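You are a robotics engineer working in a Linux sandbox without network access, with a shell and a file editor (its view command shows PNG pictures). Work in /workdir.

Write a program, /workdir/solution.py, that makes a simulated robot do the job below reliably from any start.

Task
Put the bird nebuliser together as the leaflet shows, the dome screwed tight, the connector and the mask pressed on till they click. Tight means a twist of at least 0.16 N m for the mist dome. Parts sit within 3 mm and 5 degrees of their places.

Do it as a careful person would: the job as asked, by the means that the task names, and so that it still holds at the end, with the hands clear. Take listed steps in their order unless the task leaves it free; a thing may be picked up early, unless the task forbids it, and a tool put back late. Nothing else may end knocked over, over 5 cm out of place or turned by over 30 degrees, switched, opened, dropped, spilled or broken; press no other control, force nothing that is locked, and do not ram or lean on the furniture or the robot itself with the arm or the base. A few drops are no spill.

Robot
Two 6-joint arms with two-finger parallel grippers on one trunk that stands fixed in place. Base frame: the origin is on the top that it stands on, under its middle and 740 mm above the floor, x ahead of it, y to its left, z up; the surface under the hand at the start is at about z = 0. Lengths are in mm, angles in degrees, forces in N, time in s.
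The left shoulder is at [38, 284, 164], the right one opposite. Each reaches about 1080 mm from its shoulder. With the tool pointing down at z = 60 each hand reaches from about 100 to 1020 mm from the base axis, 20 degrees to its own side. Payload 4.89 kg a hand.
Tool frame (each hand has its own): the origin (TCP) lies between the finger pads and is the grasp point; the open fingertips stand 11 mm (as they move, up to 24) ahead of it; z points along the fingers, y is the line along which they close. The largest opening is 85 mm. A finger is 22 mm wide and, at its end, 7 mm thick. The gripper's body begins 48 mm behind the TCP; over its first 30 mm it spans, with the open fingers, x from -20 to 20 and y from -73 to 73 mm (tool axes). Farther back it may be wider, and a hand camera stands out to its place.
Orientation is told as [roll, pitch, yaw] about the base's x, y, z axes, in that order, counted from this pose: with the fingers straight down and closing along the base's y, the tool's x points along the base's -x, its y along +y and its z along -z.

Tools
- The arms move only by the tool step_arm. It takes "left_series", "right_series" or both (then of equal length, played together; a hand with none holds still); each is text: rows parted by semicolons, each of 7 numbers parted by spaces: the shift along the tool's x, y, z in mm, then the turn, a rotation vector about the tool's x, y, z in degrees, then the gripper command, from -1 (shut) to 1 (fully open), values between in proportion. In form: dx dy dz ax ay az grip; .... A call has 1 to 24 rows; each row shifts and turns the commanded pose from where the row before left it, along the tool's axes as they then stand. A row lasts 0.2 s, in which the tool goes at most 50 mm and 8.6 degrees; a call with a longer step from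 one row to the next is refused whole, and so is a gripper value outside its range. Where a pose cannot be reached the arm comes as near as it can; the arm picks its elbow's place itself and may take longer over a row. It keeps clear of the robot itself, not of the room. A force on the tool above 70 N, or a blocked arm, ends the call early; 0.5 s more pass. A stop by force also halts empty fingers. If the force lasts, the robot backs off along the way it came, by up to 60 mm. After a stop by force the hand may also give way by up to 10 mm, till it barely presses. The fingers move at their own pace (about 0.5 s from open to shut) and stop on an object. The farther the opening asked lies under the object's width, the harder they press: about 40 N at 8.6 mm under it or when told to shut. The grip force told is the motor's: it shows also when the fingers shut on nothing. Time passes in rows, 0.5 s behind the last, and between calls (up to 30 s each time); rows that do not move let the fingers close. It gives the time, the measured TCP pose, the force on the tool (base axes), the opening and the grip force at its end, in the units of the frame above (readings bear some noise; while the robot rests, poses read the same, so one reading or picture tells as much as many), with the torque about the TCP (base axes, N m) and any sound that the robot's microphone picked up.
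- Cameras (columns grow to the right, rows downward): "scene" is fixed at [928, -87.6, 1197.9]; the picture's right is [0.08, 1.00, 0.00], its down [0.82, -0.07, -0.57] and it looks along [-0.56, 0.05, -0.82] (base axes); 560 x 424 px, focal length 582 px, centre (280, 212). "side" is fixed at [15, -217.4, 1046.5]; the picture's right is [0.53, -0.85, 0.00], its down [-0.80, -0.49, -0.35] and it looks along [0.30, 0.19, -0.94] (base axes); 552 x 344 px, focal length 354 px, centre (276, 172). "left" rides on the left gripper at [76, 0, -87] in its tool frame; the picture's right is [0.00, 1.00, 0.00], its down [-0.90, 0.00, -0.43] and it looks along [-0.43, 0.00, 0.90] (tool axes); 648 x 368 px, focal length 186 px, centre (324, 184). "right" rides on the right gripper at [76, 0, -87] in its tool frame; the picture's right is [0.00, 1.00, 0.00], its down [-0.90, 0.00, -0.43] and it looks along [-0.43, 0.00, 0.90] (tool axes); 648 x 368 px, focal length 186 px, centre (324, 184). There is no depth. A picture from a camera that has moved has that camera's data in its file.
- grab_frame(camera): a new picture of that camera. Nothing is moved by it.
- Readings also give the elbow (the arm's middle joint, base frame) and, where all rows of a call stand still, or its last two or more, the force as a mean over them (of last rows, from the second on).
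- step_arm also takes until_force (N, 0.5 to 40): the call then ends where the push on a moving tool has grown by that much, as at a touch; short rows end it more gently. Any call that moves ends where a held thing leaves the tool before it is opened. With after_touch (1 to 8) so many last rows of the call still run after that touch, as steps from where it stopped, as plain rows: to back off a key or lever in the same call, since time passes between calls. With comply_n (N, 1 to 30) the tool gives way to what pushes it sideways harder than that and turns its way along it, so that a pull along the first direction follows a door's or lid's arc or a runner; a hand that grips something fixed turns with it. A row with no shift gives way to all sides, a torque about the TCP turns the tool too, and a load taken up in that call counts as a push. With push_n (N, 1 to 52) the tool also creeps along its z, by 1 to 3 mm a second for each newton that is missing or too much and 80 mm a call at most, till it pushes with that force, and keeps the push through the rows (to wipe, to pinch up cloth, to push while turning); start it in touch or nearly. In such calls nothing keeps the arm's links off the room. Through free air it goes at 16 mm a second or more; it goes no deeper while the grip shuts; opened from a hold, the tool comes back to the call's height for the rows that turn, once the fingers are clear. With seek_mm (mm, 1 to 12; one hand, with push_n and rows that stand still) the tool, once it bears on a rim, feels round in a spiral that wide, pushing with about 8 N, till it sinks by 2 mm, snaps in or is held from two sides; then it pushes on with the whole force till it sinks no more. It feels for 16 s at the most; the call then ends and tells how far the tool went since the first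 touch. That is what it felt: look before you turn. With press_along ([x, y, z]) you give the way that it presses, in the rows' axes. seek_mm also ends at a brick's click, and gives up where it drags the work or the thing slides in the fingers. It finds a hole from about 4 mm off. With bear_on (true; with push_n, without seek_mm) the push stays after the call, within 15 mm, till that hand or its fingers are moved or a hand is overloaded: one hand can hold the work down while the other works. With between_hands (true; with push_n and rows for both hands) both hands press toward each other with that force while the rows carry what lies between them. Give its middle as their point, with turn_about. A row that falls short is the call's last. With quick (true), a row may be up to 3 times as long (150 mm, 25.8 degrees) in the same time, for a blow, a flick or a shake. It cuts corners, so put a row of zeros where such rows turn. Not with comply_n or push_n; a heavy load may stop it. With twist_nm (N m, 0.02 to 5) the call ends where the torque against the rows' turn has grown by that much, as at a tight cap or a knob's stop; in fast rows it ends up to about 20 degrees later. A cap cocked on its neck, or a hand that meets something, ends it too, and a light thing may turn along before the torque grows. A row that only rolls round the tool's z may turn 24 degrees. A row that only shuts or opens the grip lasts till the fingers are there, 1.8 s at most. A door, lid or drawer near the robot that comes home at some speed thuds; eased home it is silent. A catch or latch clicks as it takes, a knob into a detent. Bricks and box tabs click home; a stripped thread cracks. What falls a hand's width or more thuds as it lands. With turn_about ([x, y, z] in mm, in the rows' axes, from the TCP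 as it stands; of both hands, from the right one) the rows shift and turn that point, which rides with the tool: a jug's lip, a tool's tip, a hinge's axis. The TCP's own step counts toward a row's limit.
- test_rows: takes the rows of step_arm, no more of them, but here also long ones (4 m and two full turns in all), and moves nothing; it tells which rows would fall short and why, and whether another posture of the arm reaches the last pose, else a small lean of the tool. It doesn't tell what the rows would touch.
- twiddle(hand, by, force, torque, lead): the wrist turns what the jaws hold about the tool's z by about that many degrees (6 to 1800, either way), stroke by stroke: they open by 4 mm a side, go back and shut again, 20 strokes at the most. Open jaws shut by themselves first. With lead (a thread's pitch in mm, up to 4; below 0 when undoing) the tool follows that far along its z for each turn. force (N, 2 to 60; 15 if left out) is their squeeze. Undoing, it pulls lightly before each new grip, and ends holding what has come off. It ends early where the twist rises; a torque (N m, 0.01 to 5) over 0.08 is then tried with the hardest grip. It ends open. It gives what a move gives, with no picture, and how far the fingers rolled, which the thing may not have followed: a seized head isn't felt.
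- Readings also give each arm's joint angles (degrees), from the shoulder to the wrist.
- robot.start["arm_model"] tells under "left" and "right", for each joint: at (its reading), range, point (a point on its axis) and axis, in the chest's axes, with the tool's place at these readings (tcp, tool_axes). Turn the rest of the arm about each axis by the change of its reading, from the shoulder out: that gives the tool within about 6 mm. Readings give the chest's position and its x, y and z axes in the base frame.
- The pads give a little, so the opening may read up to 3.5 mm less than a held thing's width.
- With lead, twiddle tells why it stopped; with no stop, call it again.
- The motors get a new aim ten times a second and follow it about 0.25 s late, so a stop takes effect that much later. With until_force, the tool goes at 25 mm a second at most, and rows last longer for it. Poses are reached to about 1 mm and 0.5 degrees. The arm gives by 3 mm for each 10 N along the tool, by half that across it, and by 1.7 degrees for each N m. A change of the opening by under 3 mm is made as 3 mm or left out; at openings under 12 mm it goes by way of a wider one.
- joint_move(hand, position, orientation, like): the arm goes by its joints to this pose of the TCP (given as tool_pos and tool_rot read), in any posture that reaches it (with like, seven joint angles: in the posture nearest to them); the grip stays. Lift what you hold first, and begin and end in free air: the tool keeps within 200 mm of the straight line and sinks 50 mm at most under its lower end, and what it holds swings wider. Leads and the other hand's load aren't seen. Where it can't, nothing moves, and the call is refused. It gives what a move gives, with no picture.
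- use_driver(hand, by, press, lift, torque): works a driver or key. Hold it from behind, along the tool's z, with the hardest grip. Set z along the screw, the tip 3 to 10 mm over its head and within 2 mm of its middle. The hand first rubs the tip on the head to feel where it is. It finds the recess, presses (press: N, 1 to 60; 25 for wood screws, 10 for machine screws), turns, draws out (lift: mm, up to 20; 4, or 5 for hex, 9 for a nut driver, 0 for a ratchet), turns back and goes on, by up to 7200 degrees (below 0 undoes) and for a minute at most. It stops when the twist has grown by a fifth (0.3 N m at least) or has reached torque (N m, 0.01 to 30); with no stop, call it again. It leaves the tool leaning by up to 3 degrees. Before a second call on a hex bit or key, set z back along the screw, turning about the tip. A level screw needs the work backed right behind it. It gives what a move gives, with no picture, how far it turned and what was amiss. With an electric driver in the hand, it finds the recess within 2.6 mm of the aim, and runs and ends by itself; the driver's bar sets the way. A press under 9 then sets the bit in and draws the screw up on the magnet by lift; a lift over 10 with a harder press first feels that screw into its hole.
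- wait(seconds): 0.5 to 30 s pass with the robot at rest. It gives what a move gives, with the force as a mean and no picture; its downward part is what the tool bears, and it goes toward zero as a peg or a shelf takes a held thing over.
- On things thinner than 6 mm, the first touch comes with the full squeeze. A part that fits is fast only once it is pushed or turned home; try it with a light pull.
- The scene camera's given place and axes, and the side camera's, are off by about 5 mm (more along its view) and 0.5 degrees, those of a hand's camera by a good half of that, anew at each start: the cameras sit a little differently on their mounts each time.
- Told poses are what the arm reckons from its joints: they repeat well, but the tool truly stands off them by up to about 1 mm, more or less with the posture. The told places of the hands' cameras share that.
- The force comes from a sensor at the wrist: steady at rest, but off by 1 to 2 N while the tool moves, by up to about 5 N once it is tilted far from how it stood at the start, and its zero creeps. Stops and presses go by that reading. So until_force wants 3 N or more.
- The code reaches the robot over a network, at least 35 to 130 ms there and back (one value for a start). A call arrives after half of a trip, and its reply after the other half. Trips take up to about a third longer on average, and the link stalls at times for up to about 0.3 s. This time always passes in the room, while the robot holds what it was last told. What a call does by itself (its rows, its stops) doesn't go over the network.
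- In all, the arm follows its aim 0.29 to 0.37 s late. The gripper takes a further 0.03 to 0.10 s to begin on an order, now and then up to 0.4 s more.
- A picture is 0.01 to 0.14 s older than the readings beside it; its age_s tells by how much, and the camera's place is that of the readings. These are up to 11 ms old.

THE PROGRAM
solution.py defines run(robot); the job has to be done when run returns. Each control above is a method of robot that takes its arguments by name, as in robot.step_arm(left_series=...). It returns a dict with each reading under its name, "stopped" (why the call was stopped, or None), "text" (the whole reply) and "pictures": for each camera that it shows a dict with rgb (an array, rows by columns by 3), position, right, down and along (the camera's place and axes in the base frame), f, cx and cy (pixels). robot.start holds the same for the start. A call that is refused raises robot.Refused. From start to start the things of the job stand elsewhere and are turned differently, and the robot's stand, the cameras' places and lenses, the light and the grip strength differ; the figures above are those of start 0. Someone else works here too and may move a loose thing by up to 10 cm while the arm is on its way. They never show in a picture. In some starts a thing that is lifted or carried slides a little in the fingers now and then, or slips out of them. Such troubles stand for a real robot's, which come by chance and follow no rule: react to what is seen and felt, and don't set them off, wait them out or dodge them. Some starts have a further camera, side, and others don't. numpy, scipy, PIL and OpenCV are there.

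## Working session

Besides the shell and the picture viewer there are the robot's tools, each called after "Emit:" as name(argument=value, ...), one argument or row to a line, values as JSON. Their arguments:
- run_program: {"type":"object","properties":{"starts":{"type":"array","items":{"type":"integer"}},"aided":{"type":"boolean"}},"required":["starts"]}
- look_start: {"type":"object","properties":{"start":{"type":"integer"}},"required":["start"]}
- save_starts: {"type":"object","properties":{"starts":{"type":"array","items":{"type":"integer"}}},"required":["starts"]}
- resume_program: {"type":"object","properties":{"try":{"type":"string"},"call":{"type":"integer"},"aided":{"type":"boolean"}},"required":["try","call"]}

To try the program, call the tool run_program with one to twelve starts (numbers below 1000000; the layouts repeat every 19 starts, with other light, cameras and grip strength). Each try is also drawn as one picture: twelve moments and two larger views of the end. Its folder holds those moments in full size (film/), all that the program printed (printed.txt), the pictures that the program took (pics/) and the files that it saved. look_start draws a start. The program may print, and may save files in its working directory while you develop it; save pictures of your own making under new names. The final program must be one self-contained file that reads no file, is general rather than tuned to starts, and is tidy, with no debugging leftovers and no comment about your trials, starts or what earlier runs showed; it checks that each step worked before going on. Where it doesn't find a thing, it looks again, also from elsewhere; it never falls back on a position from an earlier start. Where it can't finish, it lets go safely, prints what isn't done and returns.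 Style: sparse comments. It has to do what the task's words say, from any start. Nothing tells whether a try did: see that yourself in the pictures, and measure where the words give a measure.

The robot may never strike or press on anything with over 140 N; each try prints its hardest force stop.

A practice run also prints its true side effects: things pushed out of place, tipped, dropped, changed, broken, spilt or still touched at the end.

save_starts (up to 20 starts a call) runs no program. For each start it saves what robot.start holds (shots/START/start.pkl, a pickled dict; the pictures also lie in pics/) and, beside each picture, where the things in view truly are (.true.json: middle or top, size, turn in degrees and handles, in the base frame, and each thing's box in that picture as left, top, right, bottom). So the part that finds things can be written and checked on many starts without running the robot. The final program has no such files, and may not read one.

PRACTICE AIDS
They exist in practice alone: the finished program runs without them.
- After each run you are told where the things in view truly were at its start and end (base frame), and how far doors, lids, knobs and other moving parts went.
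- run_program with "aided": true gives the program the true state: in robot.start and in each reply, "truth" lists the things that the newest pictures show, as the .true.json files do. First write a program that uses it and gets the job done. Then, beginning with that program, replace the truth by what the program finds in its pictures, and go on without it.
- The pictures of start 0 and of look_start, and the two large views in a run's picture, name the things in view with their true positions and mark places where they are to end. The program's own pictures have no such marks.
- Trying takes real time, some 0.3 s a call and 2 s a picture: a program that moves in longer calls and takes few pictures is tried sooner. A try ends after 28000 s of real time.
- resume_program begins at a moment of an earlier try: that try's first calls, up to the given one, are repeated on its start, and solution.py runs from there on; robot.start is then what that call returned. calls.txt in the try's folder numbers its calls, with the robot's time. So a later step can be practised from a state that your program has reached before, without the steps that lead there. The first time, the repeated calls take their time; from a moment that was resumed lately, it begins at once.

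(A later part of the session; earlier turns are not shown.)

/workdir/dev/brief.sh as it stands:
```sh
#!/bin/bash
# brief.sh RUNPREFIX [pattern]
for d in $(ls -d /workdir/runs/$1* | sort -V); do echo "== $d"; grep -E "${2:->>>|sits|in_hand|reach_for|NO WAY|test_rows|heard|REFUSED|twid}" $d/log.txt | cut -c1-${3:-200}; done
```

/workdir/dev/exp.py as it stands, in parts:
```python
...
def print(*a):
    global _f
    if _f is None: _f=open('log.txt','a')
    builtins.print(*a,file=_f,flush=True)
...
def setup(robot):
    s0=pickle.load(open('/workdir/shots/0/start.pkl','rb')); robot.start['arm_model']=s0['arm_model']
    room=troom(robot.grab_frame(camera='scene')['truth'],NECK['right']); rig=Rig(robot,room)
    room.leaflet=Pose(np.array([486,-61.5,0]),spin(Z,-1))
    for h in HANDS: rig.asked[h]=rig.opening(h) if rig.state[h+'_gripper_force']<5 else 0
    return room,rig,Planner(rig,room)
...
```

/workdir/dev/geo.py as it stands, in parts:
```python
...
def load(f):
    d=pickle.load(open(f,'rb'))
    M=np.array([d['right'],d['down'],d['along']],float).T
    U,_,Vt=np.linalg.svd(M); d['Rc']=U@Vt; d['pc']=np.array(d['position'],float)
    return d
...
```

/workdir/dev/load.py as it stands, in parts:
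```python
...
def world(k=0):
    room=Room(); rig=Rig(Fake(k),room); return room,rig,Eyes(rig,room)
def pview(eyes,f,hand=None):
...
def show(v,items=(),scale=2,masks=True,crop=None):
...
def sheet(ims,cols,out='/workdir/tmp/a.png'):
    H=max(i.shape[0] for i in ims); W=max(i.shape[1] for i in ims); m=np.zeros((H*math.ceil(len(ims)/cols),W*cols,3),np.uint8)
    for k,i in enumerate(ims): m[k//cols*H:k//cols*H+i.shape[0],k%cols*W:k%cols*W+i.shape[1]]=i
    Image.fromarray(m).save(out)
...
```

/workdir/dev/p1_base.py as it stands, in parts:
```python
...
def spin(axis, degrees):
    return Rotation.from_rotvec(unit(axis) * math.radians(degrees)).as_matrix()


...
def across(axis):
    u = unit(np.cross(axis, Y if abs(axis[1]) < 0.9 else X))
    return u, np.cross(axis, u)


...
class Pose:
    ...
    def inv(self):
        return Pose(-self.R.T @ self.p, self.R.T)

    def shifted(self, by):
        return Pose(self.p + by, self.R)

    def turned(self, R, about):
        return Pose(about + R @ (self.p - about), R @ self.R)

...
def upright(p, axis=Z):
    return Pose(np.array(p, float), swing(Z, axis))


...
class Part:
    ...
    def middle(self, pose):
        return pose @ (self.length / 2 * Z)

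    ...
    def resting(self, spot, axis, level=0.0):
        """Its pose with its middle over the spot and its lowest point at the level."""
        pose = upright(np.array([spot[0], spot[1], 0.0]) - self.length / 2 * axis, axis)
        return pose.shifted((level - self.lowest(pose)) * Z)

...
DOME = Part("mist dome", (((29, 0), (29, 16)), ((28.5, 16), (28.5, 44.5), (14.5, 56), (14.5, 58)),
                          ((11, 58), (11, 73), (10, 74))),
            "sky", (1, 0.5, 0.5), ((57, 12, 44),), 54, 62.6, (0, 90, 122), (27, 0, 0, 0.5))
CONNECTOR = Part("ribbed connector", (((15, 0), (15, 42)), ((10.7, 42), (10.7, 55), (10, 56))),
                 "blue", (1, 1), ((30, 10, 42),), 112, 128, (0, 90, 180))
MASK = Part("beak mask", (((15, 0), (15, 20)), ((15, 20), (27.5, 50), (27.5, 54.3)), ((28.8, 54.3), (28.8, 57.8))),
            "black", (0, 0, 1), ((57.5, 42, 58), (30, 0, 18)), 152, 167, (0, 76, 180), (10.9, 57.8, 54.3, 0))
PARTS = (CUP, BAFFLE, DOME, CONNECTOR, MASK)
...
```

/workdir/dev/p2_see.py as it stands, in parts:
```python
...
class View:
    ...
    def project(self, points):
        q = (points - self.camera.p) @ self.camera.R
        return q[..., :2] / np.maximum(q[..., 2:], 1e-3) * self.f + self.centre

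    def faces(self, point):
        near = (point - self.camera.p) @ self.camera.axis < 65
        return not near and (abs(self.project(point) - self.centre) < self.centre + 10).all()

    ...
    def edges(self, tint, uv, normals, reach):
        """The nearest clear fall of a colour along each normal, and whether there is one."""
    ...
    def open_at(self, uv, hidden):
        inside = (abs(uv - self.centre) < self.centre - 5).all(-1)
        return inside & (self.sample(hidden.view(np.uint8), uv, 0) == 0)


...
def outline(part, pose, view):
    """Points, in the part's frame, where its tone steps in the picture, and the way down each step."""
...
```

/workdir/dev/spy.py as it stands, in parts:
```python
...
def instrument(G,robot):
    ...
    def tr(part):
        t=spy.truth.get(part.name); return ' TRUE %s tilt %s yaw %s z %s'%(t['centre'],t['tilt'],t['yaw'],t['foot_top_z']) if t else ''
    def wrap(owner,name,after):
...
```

```bash
cd /workdir; dev/brief.sh '022_start[0345]' '>>>|sits|in_hand|reach_for|NO WAY|test_rows|REFUSED' 170
```

```text
== /workdir/runs/022_start0
    reach_for left seats True w 38 score 18.6 grasp [428.47  88.45  39.76] [ 0.  0. -1.] release [328.19 -39.77  90.65] [ 0.  0. -1.] (9.1s)
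    in_hand ne cup moved [ 0.95  0.01 -0.97] turn -0.7 share 1.00 -> [327.93 -40.2   99.05] lean 0.8 dir 135 TRUE [327.0, -39.0, 99.0] tilt 0 yaw 112.0 z [83.0, 115.0] (0
    sits ne cup True off [ 0.03  0.12 -0.17] lean 0.3 share 1.00 TRUE [328.0, -40.0, 66.0] tilt 0 yaw 112.0 z [50.0, 82.0] (0.0s)
>>> The medicine cup is in place. [118s]
    reach_for right seats True w 17.5 score 18.5 grasp [ 244.22 -171.23   36.73] [ 0.  0. -1.] release [328.19 -39.77 112.62] [ 0.  0. -1.] (9.4s)
    in_hand baffle moved [-0.64  0.36  0.7 ] turn -3.5 share 0.95 -> [328.23 -39.13 110.19] lean 3.2 dir -141 TRUE [328.0, -39.0, 111.0] tilt 0 yaw 34.0 z [98.0, 124.0] (
    sits baffle True off [-0.03  0.82 -0.75] lean 2.0 share 1.00 TRUE [329.0, -40.0, 88.0] tilt 0 yaw 34.0 z [75.0, 100.0] (0.0s)
>>> The mist baffle is in place. [160s]
    reach_for right seats False w 57 score 8.5 grasp [132.85 -21.7   38.01] [-0.05  0.07 -1.  ] release [ 135.11 -128.48   38.01] [ 0.04  0.08 -1.  ] (5.1s)
    reach_for right seats True w 57 score 9.0 grasp [ 140.68 -123.52   34.81] [-0.38 -0.67 -0.64] release [323.73 -43.5   89.06] [ 0.49  0.41 -0.77] (7.3s)
    in_hand t dome moved [-0.11  0.28  0.86] turn -0.7 share 0.75 -> [328.35 -40.43 153.81] lean 0.8 dir -136 TRUE [329.0, -40.0, 153.0] tilt 0 yaw -133.0 z [116.0, 191.0
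    sits t dome True off [-1.04  0.22 -2.14] lean 1.7 share 0.75 TRUE [328.0, -40.0, 91.0] tilt 0 yaw -132.0 z [54.0, 128.0] (0.0s)
>>> The mist dome is in place. [337s]
    reach_for left seats True w 30 score 7.8 grasp [318.37 285.4   26.97] [-0.69 -0.33 -0.64] release [319.72 -31.3  152.39] [ 0.45 -0.45 -0.77] (5.8s)
    in_hand nector moved [-0.97  0.03  0.84] turn -1.5 share 0.87 -> [329.41 -41.3  173.78] lean 1.4 dir 139 TRUE [329.0, -40.0, 173.0] tilt 0 yaw 135.0 z [145.0, 201.0] 
    in_hand nector moved [-0.29 -0.05  0.34] turn -0.5 share 0.90 -> [329.08 -42.05 173.37] lean 0.2 dir 161 TRUE [328.0, -40.0, 173.0] tilt 2 yaw 135.0 z [145.0, 202.0] 
    sits nector True off [-0.36  0.01 -0.11] lean 2.0 share 0.89 TRUE [329.0, -41.0, 140.0] tilt 2 yaw 134.0 z [112.0, 169.0] (0.0s)
>>> The ribbed connector is in place. [423s]
    reach_for right seats True w 57.5 score 24.6 grasp [ 409.85 -329.77   61.62] [ 0.  0. -1.] release [328.19 -39.77 214.52] [ 0.  0. -1.] (5.8s)
    in_hand k mask moved [ 1.32  0.49 -1.43] turn 0.5 share 1.00 -> [327.07 -39.83 216.11] lean 0.2 dir 94 TRUE [328.0, -40.0, 215.0] tilt 1 yaw -73.0 z [185.0, 245.0] (0
    sits k mask True off [-0.04  0.51 -0.2 ] lean 0.4 share 1.00 TRUE [329.0, -40.0, 181.0] tilt 1 yaw -73.0 z [151.0, 211.0] (0.0s)
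>>> The beak mask is in place. [475s]
== /workdir/runs/022_start3
    reach_for left seats True w 38 score 17.4 grasp [337.14 279.42  39.76] [ 0.  0. -1.] release [278.19  60.39  90.37] [ 0.  0. -1.] (8.3s)
    in_hand ne cup moved [ 0.28 -0.35 -0.07] turn 0.5 share 1.00 -> [276.65  58.86  97.46] lean 0.5 dir -64 TRUE [277.0, 59.0, 97.0] tilt 0 yaw 56.0 z [81.0, 113.0] (0.0s
    sits ne cup True off [-0.11  0.02 -0.53] lean 1.3 share 1.00 TRUE [278.0, 60.0, 66.0] tilt 0 yaw 56.0 z [50.0, 82.0] (0.0s)
>>> The medicine cup is in place. [120s]
    reach_for right seats True w 17.5 score 19.2 grasp [ 294.01 -145.88   36.72] [ 0.  0. -1.] release [278.19  60.39 112.33] [ 0.  0. -1.] (7.5s)
    in_hand baffle moved [0.1  1.15 0.14] turn -1.1 share 1.00 -> [276.18  60.69 110.69] lean 1.0 dir -102 TRUE [277.0, 60.0, 110.0] tilt 0 yaw 135.0 z [98.0, 123.0] (0.0
    sits baffle True off [0.03 0.11 0.68] lean 0.9 share 1.00 TRUE [279.0, 60.0, 88.0] tilt 0 yaw 136.0 z [75.0, 100.0] (0.0s)
>>> The mist baffle is in place. [163s]
    reach_for right seats False w 57 score -1.5 grasp [ 126.11 -175.72   38.01] [ 0.09  0.   -1.  ] release [ 155.11 -108.48   38.01] [ 0.04  0.08 -1.  ] (3.7s)
    reach_for right seats True w 57 score 9.4 grasp [156.25 -99.93  34.81] [-0.38 -0.67 -0.64] release [274.86  55.63  88.78] [ 0.37  0.53 -0.77] (6.7s)
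    in_hand t dome moved [-0.83  1.54  2.66] turn 1.4 share 0.77 -> [279.34  63.57 152.62] lean 1.6 dir 47 TRUE [279.0, 60.0, 154.0] tilt 1 yaw -132.0 z [117.0, 191.0] (0
    in_hand t dome moved [-0.   -0.01  0.05] turn 0.1 share 0.74 -> [278.61  60.13 153.81] lean 0.3 dir 19 TRUE [278.0, 57.0, 155.0] tilt 1 yaw -132.0 z [117.0, 193.0] (0
    sits t dome True off [-0.02  0.17 -2.21] lean 1.2 share 0.76 TRUE [278.0, 60.0, 91.0] tilt 0 yaw -131.0 z [54.0, 128.0] (0.0s)
>>> The mist dome is in place. [347s]
    reach_for left seats True w 30 score 7.5 grasp [271.5  305.95  26.97] [-0.76  0.08 -0.64] release [269.03  68.09 152.11] [ 0.49 -0.41 -0.77] (5.9s)
    in_hand nector moved [-1.14 -0.51  1.36] turn -1.0 share 0.93 -> [278.12  58.4  173.34] lean 0.7 dir 148 TRUE [278.0, 60.0, 174.0] tilt 0 yaw 140.0 z [146.0, 202.0] (
    sits nector True off [-0.04  0.14 -1.74] lean 0.8 share 0.91 TRUE [278.0, 60.0, 140.0] tilt 0 yaw 140.0 z [112.0, 168.0] (0.0s)
>>> The ribbed connector is in place. [416s]
    reach_for right seats True w 57.5 score 20.2 grasp [ 147.63 -259.26   63.48] [-0.05 -0.2  -0.98] release [280.22  62.56 216.09] [-0.14 -0.15 -0.98] (3.5s)
    in_hand k mask moved [ 2.76  1.27 -1.39] turn 1.1 share 0.98 -> [275.63  60.13 216.27] lean 1.0 dir 42 TRUE [277.0, 60.0, 215.0] tilt 0 yaw 48.0 z [185.0, 245.0] (0.0
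    in_hand k mask moved [-0.01 -0.01  0.02] turn 0.0 share 0.99 -> [278.07  60.37 214.46] lean 0.1 dir 132 TRUE [280.0, 61.0, 213.0] tilt 1 yaw 48.0 z [183.0, 243.0] (0.
    sits k mask True off [ 0.07  0.1  -0.48] lean 0.6 share 1.00 TRUE [278.0, 60.0, 181.0] tilt 0 yaw 48.0 z [152.0, 211.0] (0.0s)
>>> The beak mask is in place. [471s]
== /workdir/runs/022_start4
    reach_for left seats True w 38 score 17.5 grasp [309.9  182.97  39.76] [ 0.  0. -1.] release [327.04  10.4   89.71] [ 0.  0. -1.] (8.4s)
    in_hand ne cup moved [ 0.67 -0.4   0.17] turn 0.3 share 1.00 -> [326.79   9.94  98.05] lean 0.3 dir -27 TRUE [327.0, 10.0, 98.0] tilt 0 yaw -10.0 z [82.0, 114.0] (0.0
    sits ne cup True off [ 0.04  0.04 -0.39] lean 0.5 share 1.00 TRUE [328.0, 10.0, 66.0] tilt 0 yaw -10.0 z [50.0, 82.0] (0.0s)
>>> The medicine cup is in place. [119s]
    reach_for right seats True w 17.5 score 16.9 grasp [391.03 -65.99  36.72] [ 0.  0. -1.] release [327.04  10.4  111.68] [ 0.  0. -1.] (6.9s)
>>> Trying again: the mist baffle is not where it was. [150s]
    reach_for right seats True w 17.5 score 19.9 grasp [457.01 -97.96  36.73] [ 0.  0. -1.] release [327.04  10.4  111.68] [ 0.  0. -1.] (6.3s)
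    in_hand baffle moved [-1.09 -0.56  1.97] turn -2.7 share 0.78 -> [328.11  10.74 107.1 ] lean 2.6 dir -129 TRUE [328.0, 11.0, 109.0] tilt 0 yaw -13.0 z [96.0, 122.0] (
    sits baffle True off [-0.06  0.46 -0.99] lean 1.6 share 1.00 TRUE [328.0, 11.0, 88.0] tilt 0 yaw -11.0 z [75.0, 100.0] (0.0s)
>>> The mist baffle is in place. [186s]
    reach_for right seats True w 57 score 8.4 grasp [ 349.01 -228.84   34.81] [-0.45 -0.62 -0.64] release [322.28   7.07  88.12] [ 0.53  0.37 -0.77] (9.6s)
    in_hand t dome moved [-0.84 -0.24  3.26] turn -0.6 share 0.65 -> [329.55  10.88 150.31] lean 0.4 dir -102 TRUE [329.0, 10.0, 152.0] tilt 0 yaw -145.0 z [114.0, 189.0]
    in_hand t dome moved [-0.54 -0.06  0.45] turn -0.8 share 0.63 -> [328.41  10.37 152.21] lean 1.1 dir -132 TRUE [327.0, 9.0, 154.0] tilt 0 yaw -145.0 z [116.0, 191.0] 
    sits t dome True off [-0.16  0.91 -2.46] lean 1.6 share 0.76 TRUE [328.0, 10.0, 91.0] tilt 0 yaw -159.0 z [54.0, 128.0] (0.0s)
>>> The mist dome is in place. [350s]
>>> Trying again: no hand can get at the ribbed connector. [359s]
>>> Trying again: no hand can get at the ribbed connector. [371s]
>>> Trying again: no hand can get at the ribbed connector. [379s]
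>>> Trying again: no hand can get at the ribbed connector. [388s]
>>> Trying again: no hand can get at the ribbed connector. [397s]
>>> Stopped: the ribbed connector could not be fitted. [397s]
>>> Not done: ribbed connector, beak mask [397s]
== /workdir/runs/022_start5
    reach_for left seats True w 38 score 17.8 grasp [396.66 252.89  39.76] [ 0.  0. -1.] release [328.56  60.38  90.79] [ 0.  0. -1.] (8.7s)
    in_hand ne cup moved [-0.36  0.08 -0.34] turn -0.1 share 1.00 -> [327.2   59.76  97.96] lean 0.1 dir -171 TRUE [327.0, 60.0, 98.0] tilt 0 yaw 96.0 z [82.0, 114.0] (0.
    sits ne cup True off [-0.12 -0.02 -0.1 ] lean 1.7 share 1.00 TRUE [328.0, 60.0, 66.0] tilt 0 yaw 96.0 z [50.0, 82.0] (0.0s)
>>> The medicine cup is in place. [117s]
    reach_for right seats True w 17.5 score 18.8 grasp [ 251.19 -186.39   36.72] [ 0.  0. -1.] release [328.56  60.38 112.76] [ 0.  0. -1.] (7.1s)
    in_hand baffle moved [ 0.85  0.39 -0.15] turn -1.8 share 1.00 -> [327.06  59.72 112.38] lean 1.8 dir -134 TRUE [327.0, 59.0, 112.0] tilt 0 yaw 90.0 z [100.0, 125.0] (
    sits baffle True off [0.04 0.09 0.54] lean 1.1 share 1.00 TRUE [328.0, 60.0, 88.0] tilt 0 yaw 89.0 z [75.0, 100.0] (0.0s)
>>> The mist baffle is in place. [157s]
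    reach_for right seats True w 57 score 7.4 grasp [ 430.67 -226.4    35.93] [ 0.64  0.01 -0.77] release [333.87  64.83  88.13] [-0.59 -0.49 -0.64] (5.9s)
    in_hand t dome moved [-0.66  0.64  0.64] turn 0.0 share 0.87 -> [328.22  60.39 153.62] lean 0.2 dir -91 TRUE [328.0, 60.0, 153.0] tilt 0 yaw 40.0 z [116.0, 191.0] (0.
    sits t dome True off [-0.05  0.66 -2.25] lean 1.0 share 0.82 TRUE [328.0, 60.0, 91.0] tilt 0 yaw 41.0 z [54.0, 128.0] (0.0s)
>>> The mist dome is in place. [298s]
    reach_for left seats True w 30 score 4.7 grasp [292.84 259.79  28.5 ] [ 0.43  0.48 -0.77] release [338.9   51.7  149.64] [-0.59  0.49 -0.64] (4.5s)
    in_hand nector moved [-1.7  -0.02  9.93] turn 3.1 share 0.77 -> [323.84  63.5  166.68] lean 3.1 dir -45 TRUE [328.0, 60.0, 176.0] tilt 1 yaw -40.0 z [148.0, 204.0] (0
    in_hand nector moved [-0.17 -0.06  0.32] turn 0.1 share 0.76 -> [326.74  60.62 173.59] lean 0.0 dir 142 TRUE [331.0, 57.0, 184.0] tilt 3 yaw -40.0 z [155.0, 213.0] (0
    in_hand nector moved [-0.29  0.09  0.01] turn 0.0 share 0.77 -> [328.26  60.32 173.51] lean 0.1 dir -11 TRUE [332.0, 57.0, 184.0] tilt 2 yaw -40.0 z [155.0, 213.0] (0
    sits nector True off [-0.06 -0.02 -0.62] lean 0.5 share 0.91 TRUE [328.0, 60.0, 140.0] tilt 0 yaw -40.0 z [112.0, 168.0] (0.0s)
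>>> The ribbed connector is in place. [417s]
    reach_for left seats True w 57.5 score 23.1 grasp [300.22 -22.44  61.63] [ 0.  0. -1.] release [328.56  60.38 214.66] [ 0.  0. -1.] (7.3s)
    in_hand k mask moved [ 1.53  0.08 -1.3 ] turn 0.2 share 1.00 -> [326.59  61.17 215.27] lean 0.2 dir -37 TRUE [327.0, 61.0, 215.0] tilt 0 yaw -20.0 z [185.0, 245.0] (0
    sits k mask True off [ 0.2   0.04 -0.38] lean 0.2 share 0.99 TRUE [328.0, 60.0, 181.0] tilt 0 yaw -20.0 z [152.0, 211.0] (0.0s)
>>> The beak mask is in place. [471s]
```

```bash
cd /workdir; for s in 2 6; do grep -B1 'follow t dome' runs/022_start$s/log.txt | grep -o 'v0[0-9]*' | head -4 | tr '\n' ' '; echo; done; for s in 5 3 4; do grep -B1 -E 'in_hand (t dome|nector)' runs/022_start$s/log.txt | grep -o 'v0[0-9]*' | tr '\n' ' '; echo; done
```

```text
v031 v032 v035 v036 
v031 v032 v035 v036 
v033 v039 v040 v041 
v037 v038 v044 
v037 v038 
```

```bash
cat > /workdir/tmp/t.py <<'E'
exec(open('/workdir/dev/load.py').read())
room,rig,eyes=world(1)
ims=[]
for s,n,part in ((2,35,DOME),(2,36,DOME),(6,35,DOME),(6,36,DOME),(5,39,CONNECTOR),(3,37,DOME),(4,37,DOME),(5,33,DOME)):
    v=pview(eyes,'/workdir/runs/022_start%d/v%03d.pkl'%(s,n))
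    pose=v.tool@v.hold[1] if v.hold else room.loose[part]
    ims.append(show(v,[(part,pose)],2,False,(200,20,450,368)))
sheet(ims,4)
E
python3 /workdir/tmp/t.py
```

```text
(no output)
```

View /workdir/tmp/a.png

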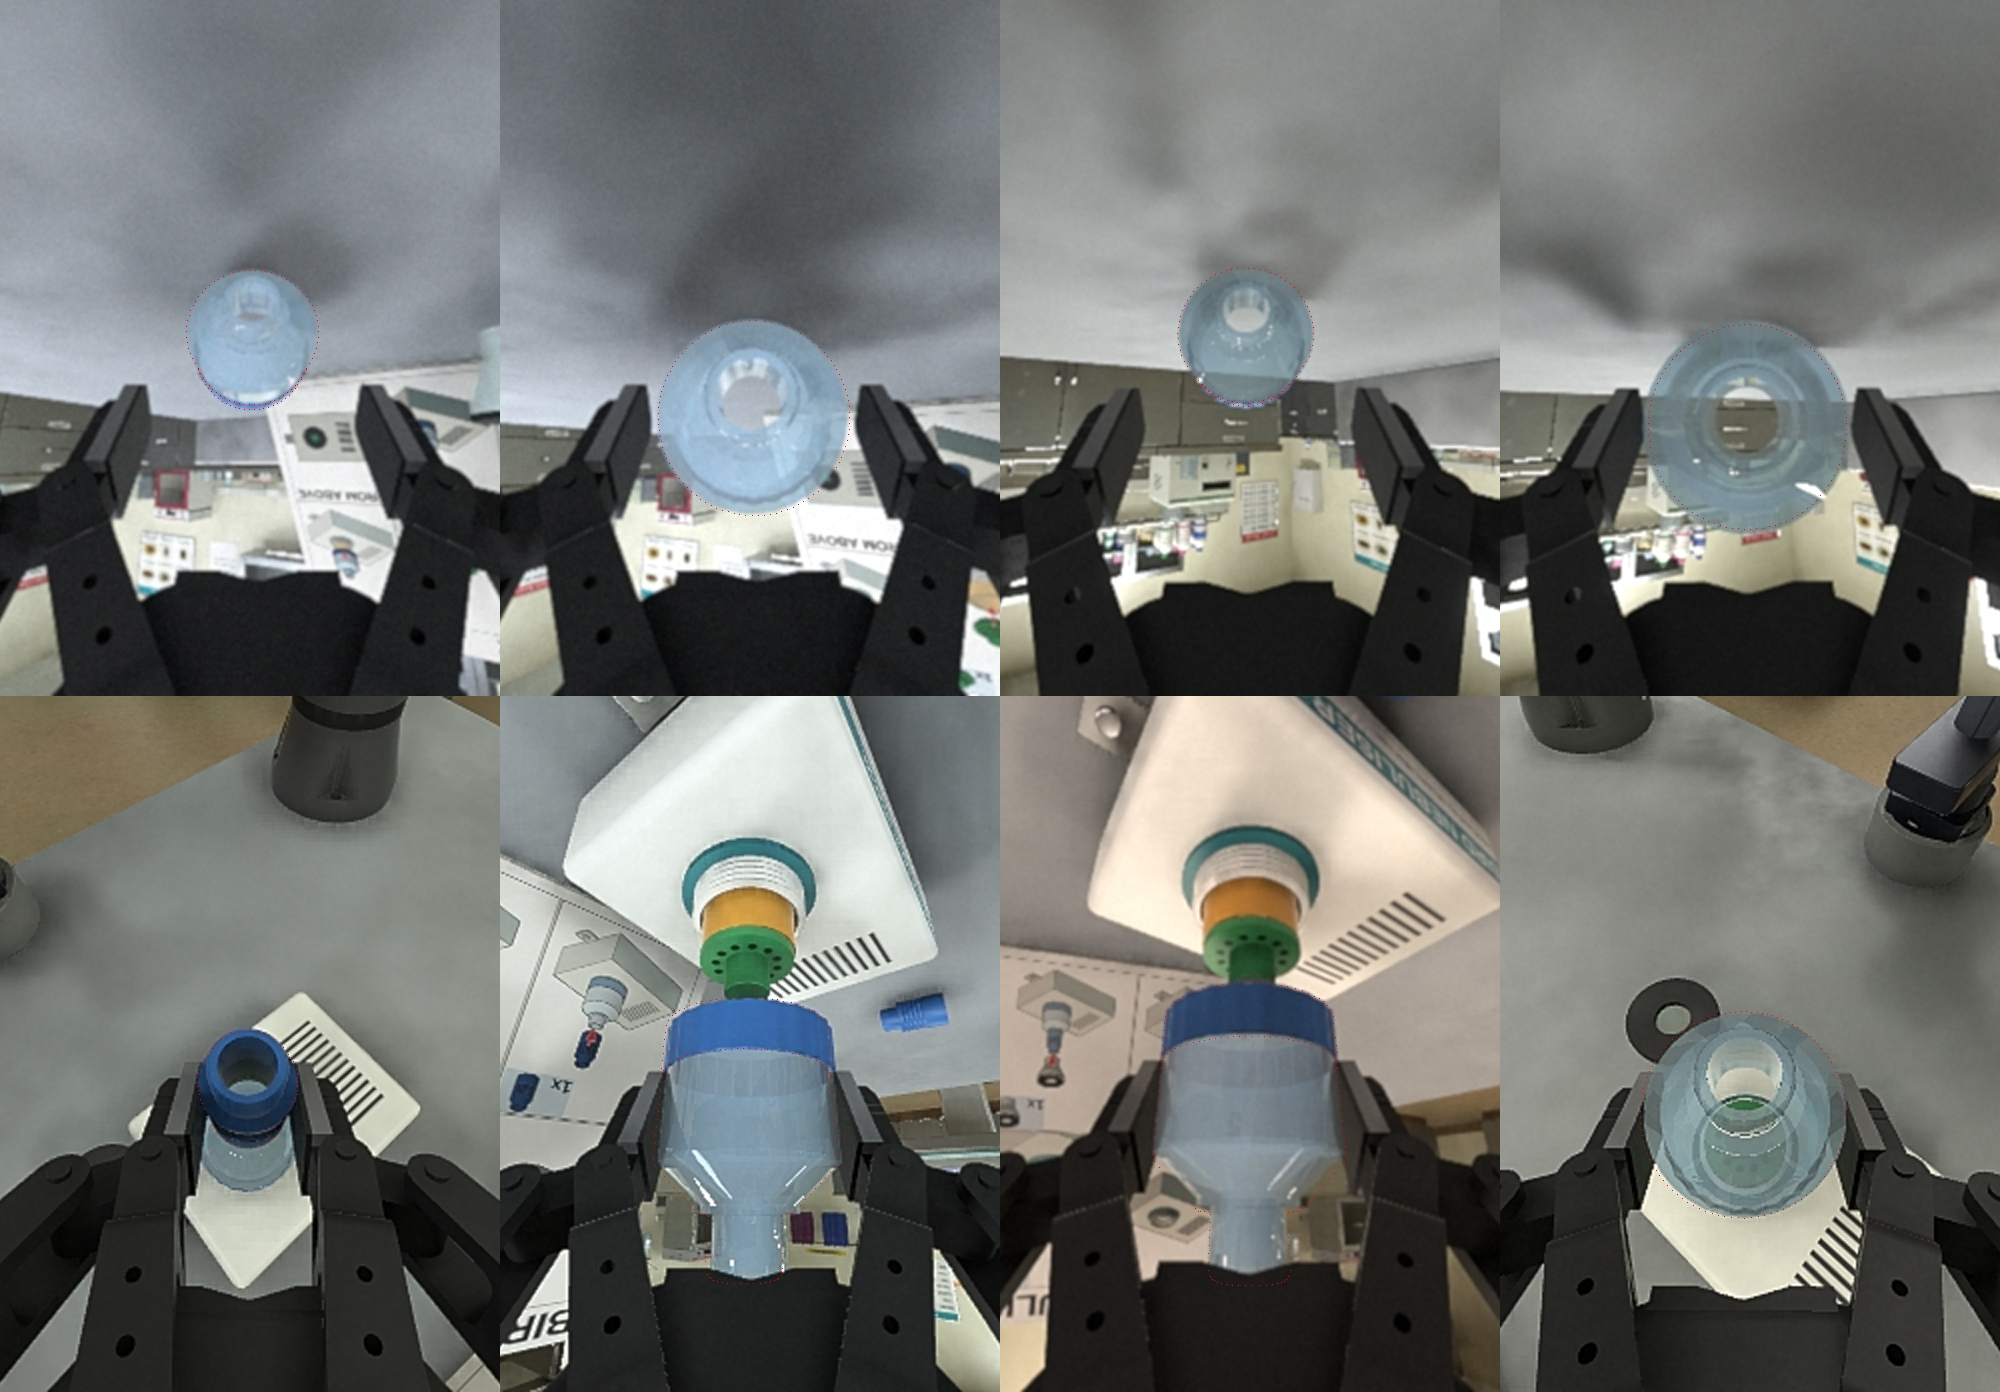

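```bash
cat > /workdir/dev/geo2.py <<'E'
exec(open('/workdir/dev/load.py').read())
room,rig,eyes=world(1)
print(rig.robot.start['arm_model']['left']['range'])
data={p:[] for p in PARTS}
for run in sorted(glob.glob('/workdir/runs/02[12]_start*')):
  G={}
  for f in sorted(glob.glob(run+'/v0[0-4]*.pkl')):
    v=pview(eyes,f)
    if v.neck is None: continue
    for part in PARTS:
        t=v.truth.get(part.name)
        if not t: continue
        if v.hold and v.hold[0] is part: pose=v.tool@v.hold[1]; key=f; sp=[.7,.7,.7,1,1]
        elif part in room.loose and t['foot_top_z'][0]<1 and (t['tilt']<1 or t['tilt']>89) and np.linalg.norm(part.middle(room.loose[part])-t['centre'])<5:
            pose=part.resting(t['centre'],room.loose[part].axis,v.neck[2]-(0.5 if part is DOME else 0)); key=tuple(t['centre']); sp=[1,1,.4,.1,.1]
        elif part in room.fitted and part in (DOME,CONNECTOR) and not v.hold and len(room.fitted)==PARTS.index(part)+1: pose=upright(v.neck+part.seat*Z); key='seat'; sp=[.7,.7,.5,.7,.7]
        else: continue
        d=np.linalg.norm(v.camera.p-part.middle(pose))
        if d<230 and v.faces(part.middle(pose)) and abs(v.project(part.middle(pose))[0]-324)<100: G.setdefault((part,v.hand,key),(pose,sp,[],key))[2].append(v)
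  for (part,_,_),g in G.items(): data[part].append(g)
def mk(part,c):
    bands=[];i=0
    for b in part.bands: bands.append(tuple(map(tuple,c[i:i+len(b)]))); i+=len(b)
    return replace(part,bands=tuple(bands))
def place(part,pose,x,key):
    m=part.middle(pose)
    if isinstance(key,tuple): return pose.turned(spin(Z,10*x[3]),m).shifted(x[:3])
    u,w=across(pose.axis); return pose.turned(spin(u,x[3])@spin(w,x[4]),m).shifted(x[:3])
for part0 in PARTS:
    groups=data[part0]; c0=part0.circles; c=c0.copy(); xs=np.zeros((len(groups),5)); bias=0; nc=c.size
    for it,reach in enumerate((3,2,2)):
        pairs=[]; part=mk(part0,c)
        if part0.window and part0 is MASK: part=replace(part,window=(10.9,c[-1,1],c[-2,1],0))
        segs=[];i=0
        for b in part.bands: segs+=[(i+k,i+m) for k in range(len(b)) for m in range(k+1,len(b))]; i+=len(b)
        segs+=[(i,j) for i in range(len(c)) for j in range(i+1,len(c)) if (i,j) not in segs][:0]
        for k,(pose,sp,vs,key) in enumerate(groups):
            for v in vs:
                P=place(part0,pose,xs[k],key); pts,ns=outline(part,P,v); uv=v.project(P@pts); tg,ok=v.edges(part.tint,uv,ns,reach); ok&=v.open_at(uv,v.fingers)
                pts=pts[ok]; rh=np.c_[np.hypot(*pts.T[:2]),pts[:,2]]
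                A=c[[s[0] for s in segs]]; B=c[[s[1] for s in segs]]; D=B-A
                t=np.clip(((rh[:,None]-A)*D).sum(-1)/(D*D).sum(-1),0,1); dist=np.linalg.norm(rh[:,None]-A-t[...,None]*D,axis=-1); j=dist.argmin(1); n=np.arange(len(j)); t=t[n,j]
                W=np.zeros((len(j),len(c))); S=np.array(segs)[j]; W[n,S[:,0]]=1-t; W[n,S[:,1]]+=t; W[dist[n,j]>.4]=0
                pairs.append((k,v,pts,pts/rh[:,:1]*[1,1,0],W,tg[ok],ns[ok]))
        cc=c.copy()
        def res(x):
            dc=x[:nc].reshape(-1,2)-cc; xs=x[nc+1:].reshape(-1,5); out=[]; P=[place(part0,g[0],xs[k],g[3]) for k,g in enumerate(groups)]
            for k,v,pts,way,W,tg,ns in pairs:
                d=W@dc; r=((v.project(P[k]@(pts+way*d[:,:1]+d[:,1:]*Z))-tg)*ns).sum(1)-x[nc]; s=.25*reach
                out.append(np.sign(r)*s*np.sqrt(np.log1p((r/s)**2))*math.sqrt(20/max(len(r),20))/.4)
            return np.concatenate(out+[(xs/[g[1] for g in groups]).ravel(),(x[:nc]-c0.ravel())/1.0])
        f=least_squares(res,np.r_[c.ravel(),bias,xs.ravel()],max_nfev=8); c=f.x[:nc].reshape(-1,2); bias=f.x[nc]; xs=f.x[nc+1:].reshape(-1,5)
    sd=np.sqrt(np.diag(np.linalg.inv(f.jac.T@f.jac)))
    print(part0.name,len(groups),len(pairs),'bias %.2f'%bias,'cost %.0f'%f.cost,'rms pose',xs.std(0),flush=True); print(np.c_[c0,c,sd[:nc].reshape(-1,2)])
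E
cd /workdir; time python3 dev/geo2.py
```

```text
[[-170.0, 170.0], [-95.0, 112.0], [0.0, 0.0], [2.0, 164.0], [-66.0, 273.0], [-170.0, 170.0], [-175.0, 175.0]]
medicine cup 16 35 bias -0.20 cost 136 rms pose [0.54 0.48 0.37 0.2  0.22]
[[18.    0.   18.55  1.85  0.21  0.78]
 [19.    1.   18.59  1.47  0.13  0.44]
 [19.   32.   18.8  31.95  0.11  0.15]]
mist baffle 15 34 bias 0.34 cost 154 rms pose [0.57 0.55 0.34 0.24 0.19]
[[14.    0.   14.    0.    1.    1.  ]
 [15.3   2.   15.3   2.    1.    1.  ]
 [15.3   7.   15.3   7.    1.    1.  ]
 [19.    7.   18.75  6.13  0.15  0.25]
 [19.   11.   19.34 10.49  0.15  0.18]
 [ 8.75 11.    8.75 11.    1.    1.  ]
 [ 8.75 25.    9.31 24.02  0.38  0.49]]
mist dome 25 81 bias 0.01 cost 668 rms pose [0.5  0.59 0.43 0.42 0.27]
[[29.    0.   29.09 -0.55  0.06  0.08]
 [29.   16.   29.52 14.46  0.07  0.11]
 [28.5  16.   27.93 14.6   0.06  0.11]
 [28.5  44.5  28.41 43.33  0.05  0.14]
 [14.5  56.   14.61 56.04  1.    1.  ]
 [14.5  58.   14.2  57.48  0.21  0.14]
 [11.   58.   10.69 58.    0.1   1.  ]
 [11.   73.   10.64 71.57  0.08  0.3 ]
 [10.   74.    9.88 73.13  0.12  0.11]]
ribbed connector 18 47 bias 0.36 cost 262 rms pose [0.53 0.37 0.4  0.3  0.38]
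[[15.    0.   15.01 -0.13  0.06  0.19]
 [15.   42.   14.79 40.34  0.07  0.19]
 [10.7  42.   11.14 43.09  0.09  0.28]
 [10.7  55.   11.06 54.42  0.09  0.28]
 [10.   56.    9.97 56.14  0.12  0.19]]
beak mask 6 19 bias 0.20 cost 160 rms pose [0.31 0.49 0.39 0.17 0.37]
[[15.    0.   15.1   0.02  0.68  0.99]
 [15.   20.   14.49 19.9   0.31  0.99]
 [15.   20.   14.65 20.15  0.95  0.99]
 [27.5  50.   28.24 51.03  0.27  0.77]
 [27.5  54.3  27.5  54.3   1.    1.  ]
 [28.8  54.3  28.92 52.91  0.1   0.24]
 [28.8  57.8  29.02 56.65  0.07  0.14]]
real	0m42.617s
user	0m54.421s
sys	0m2.224s
```

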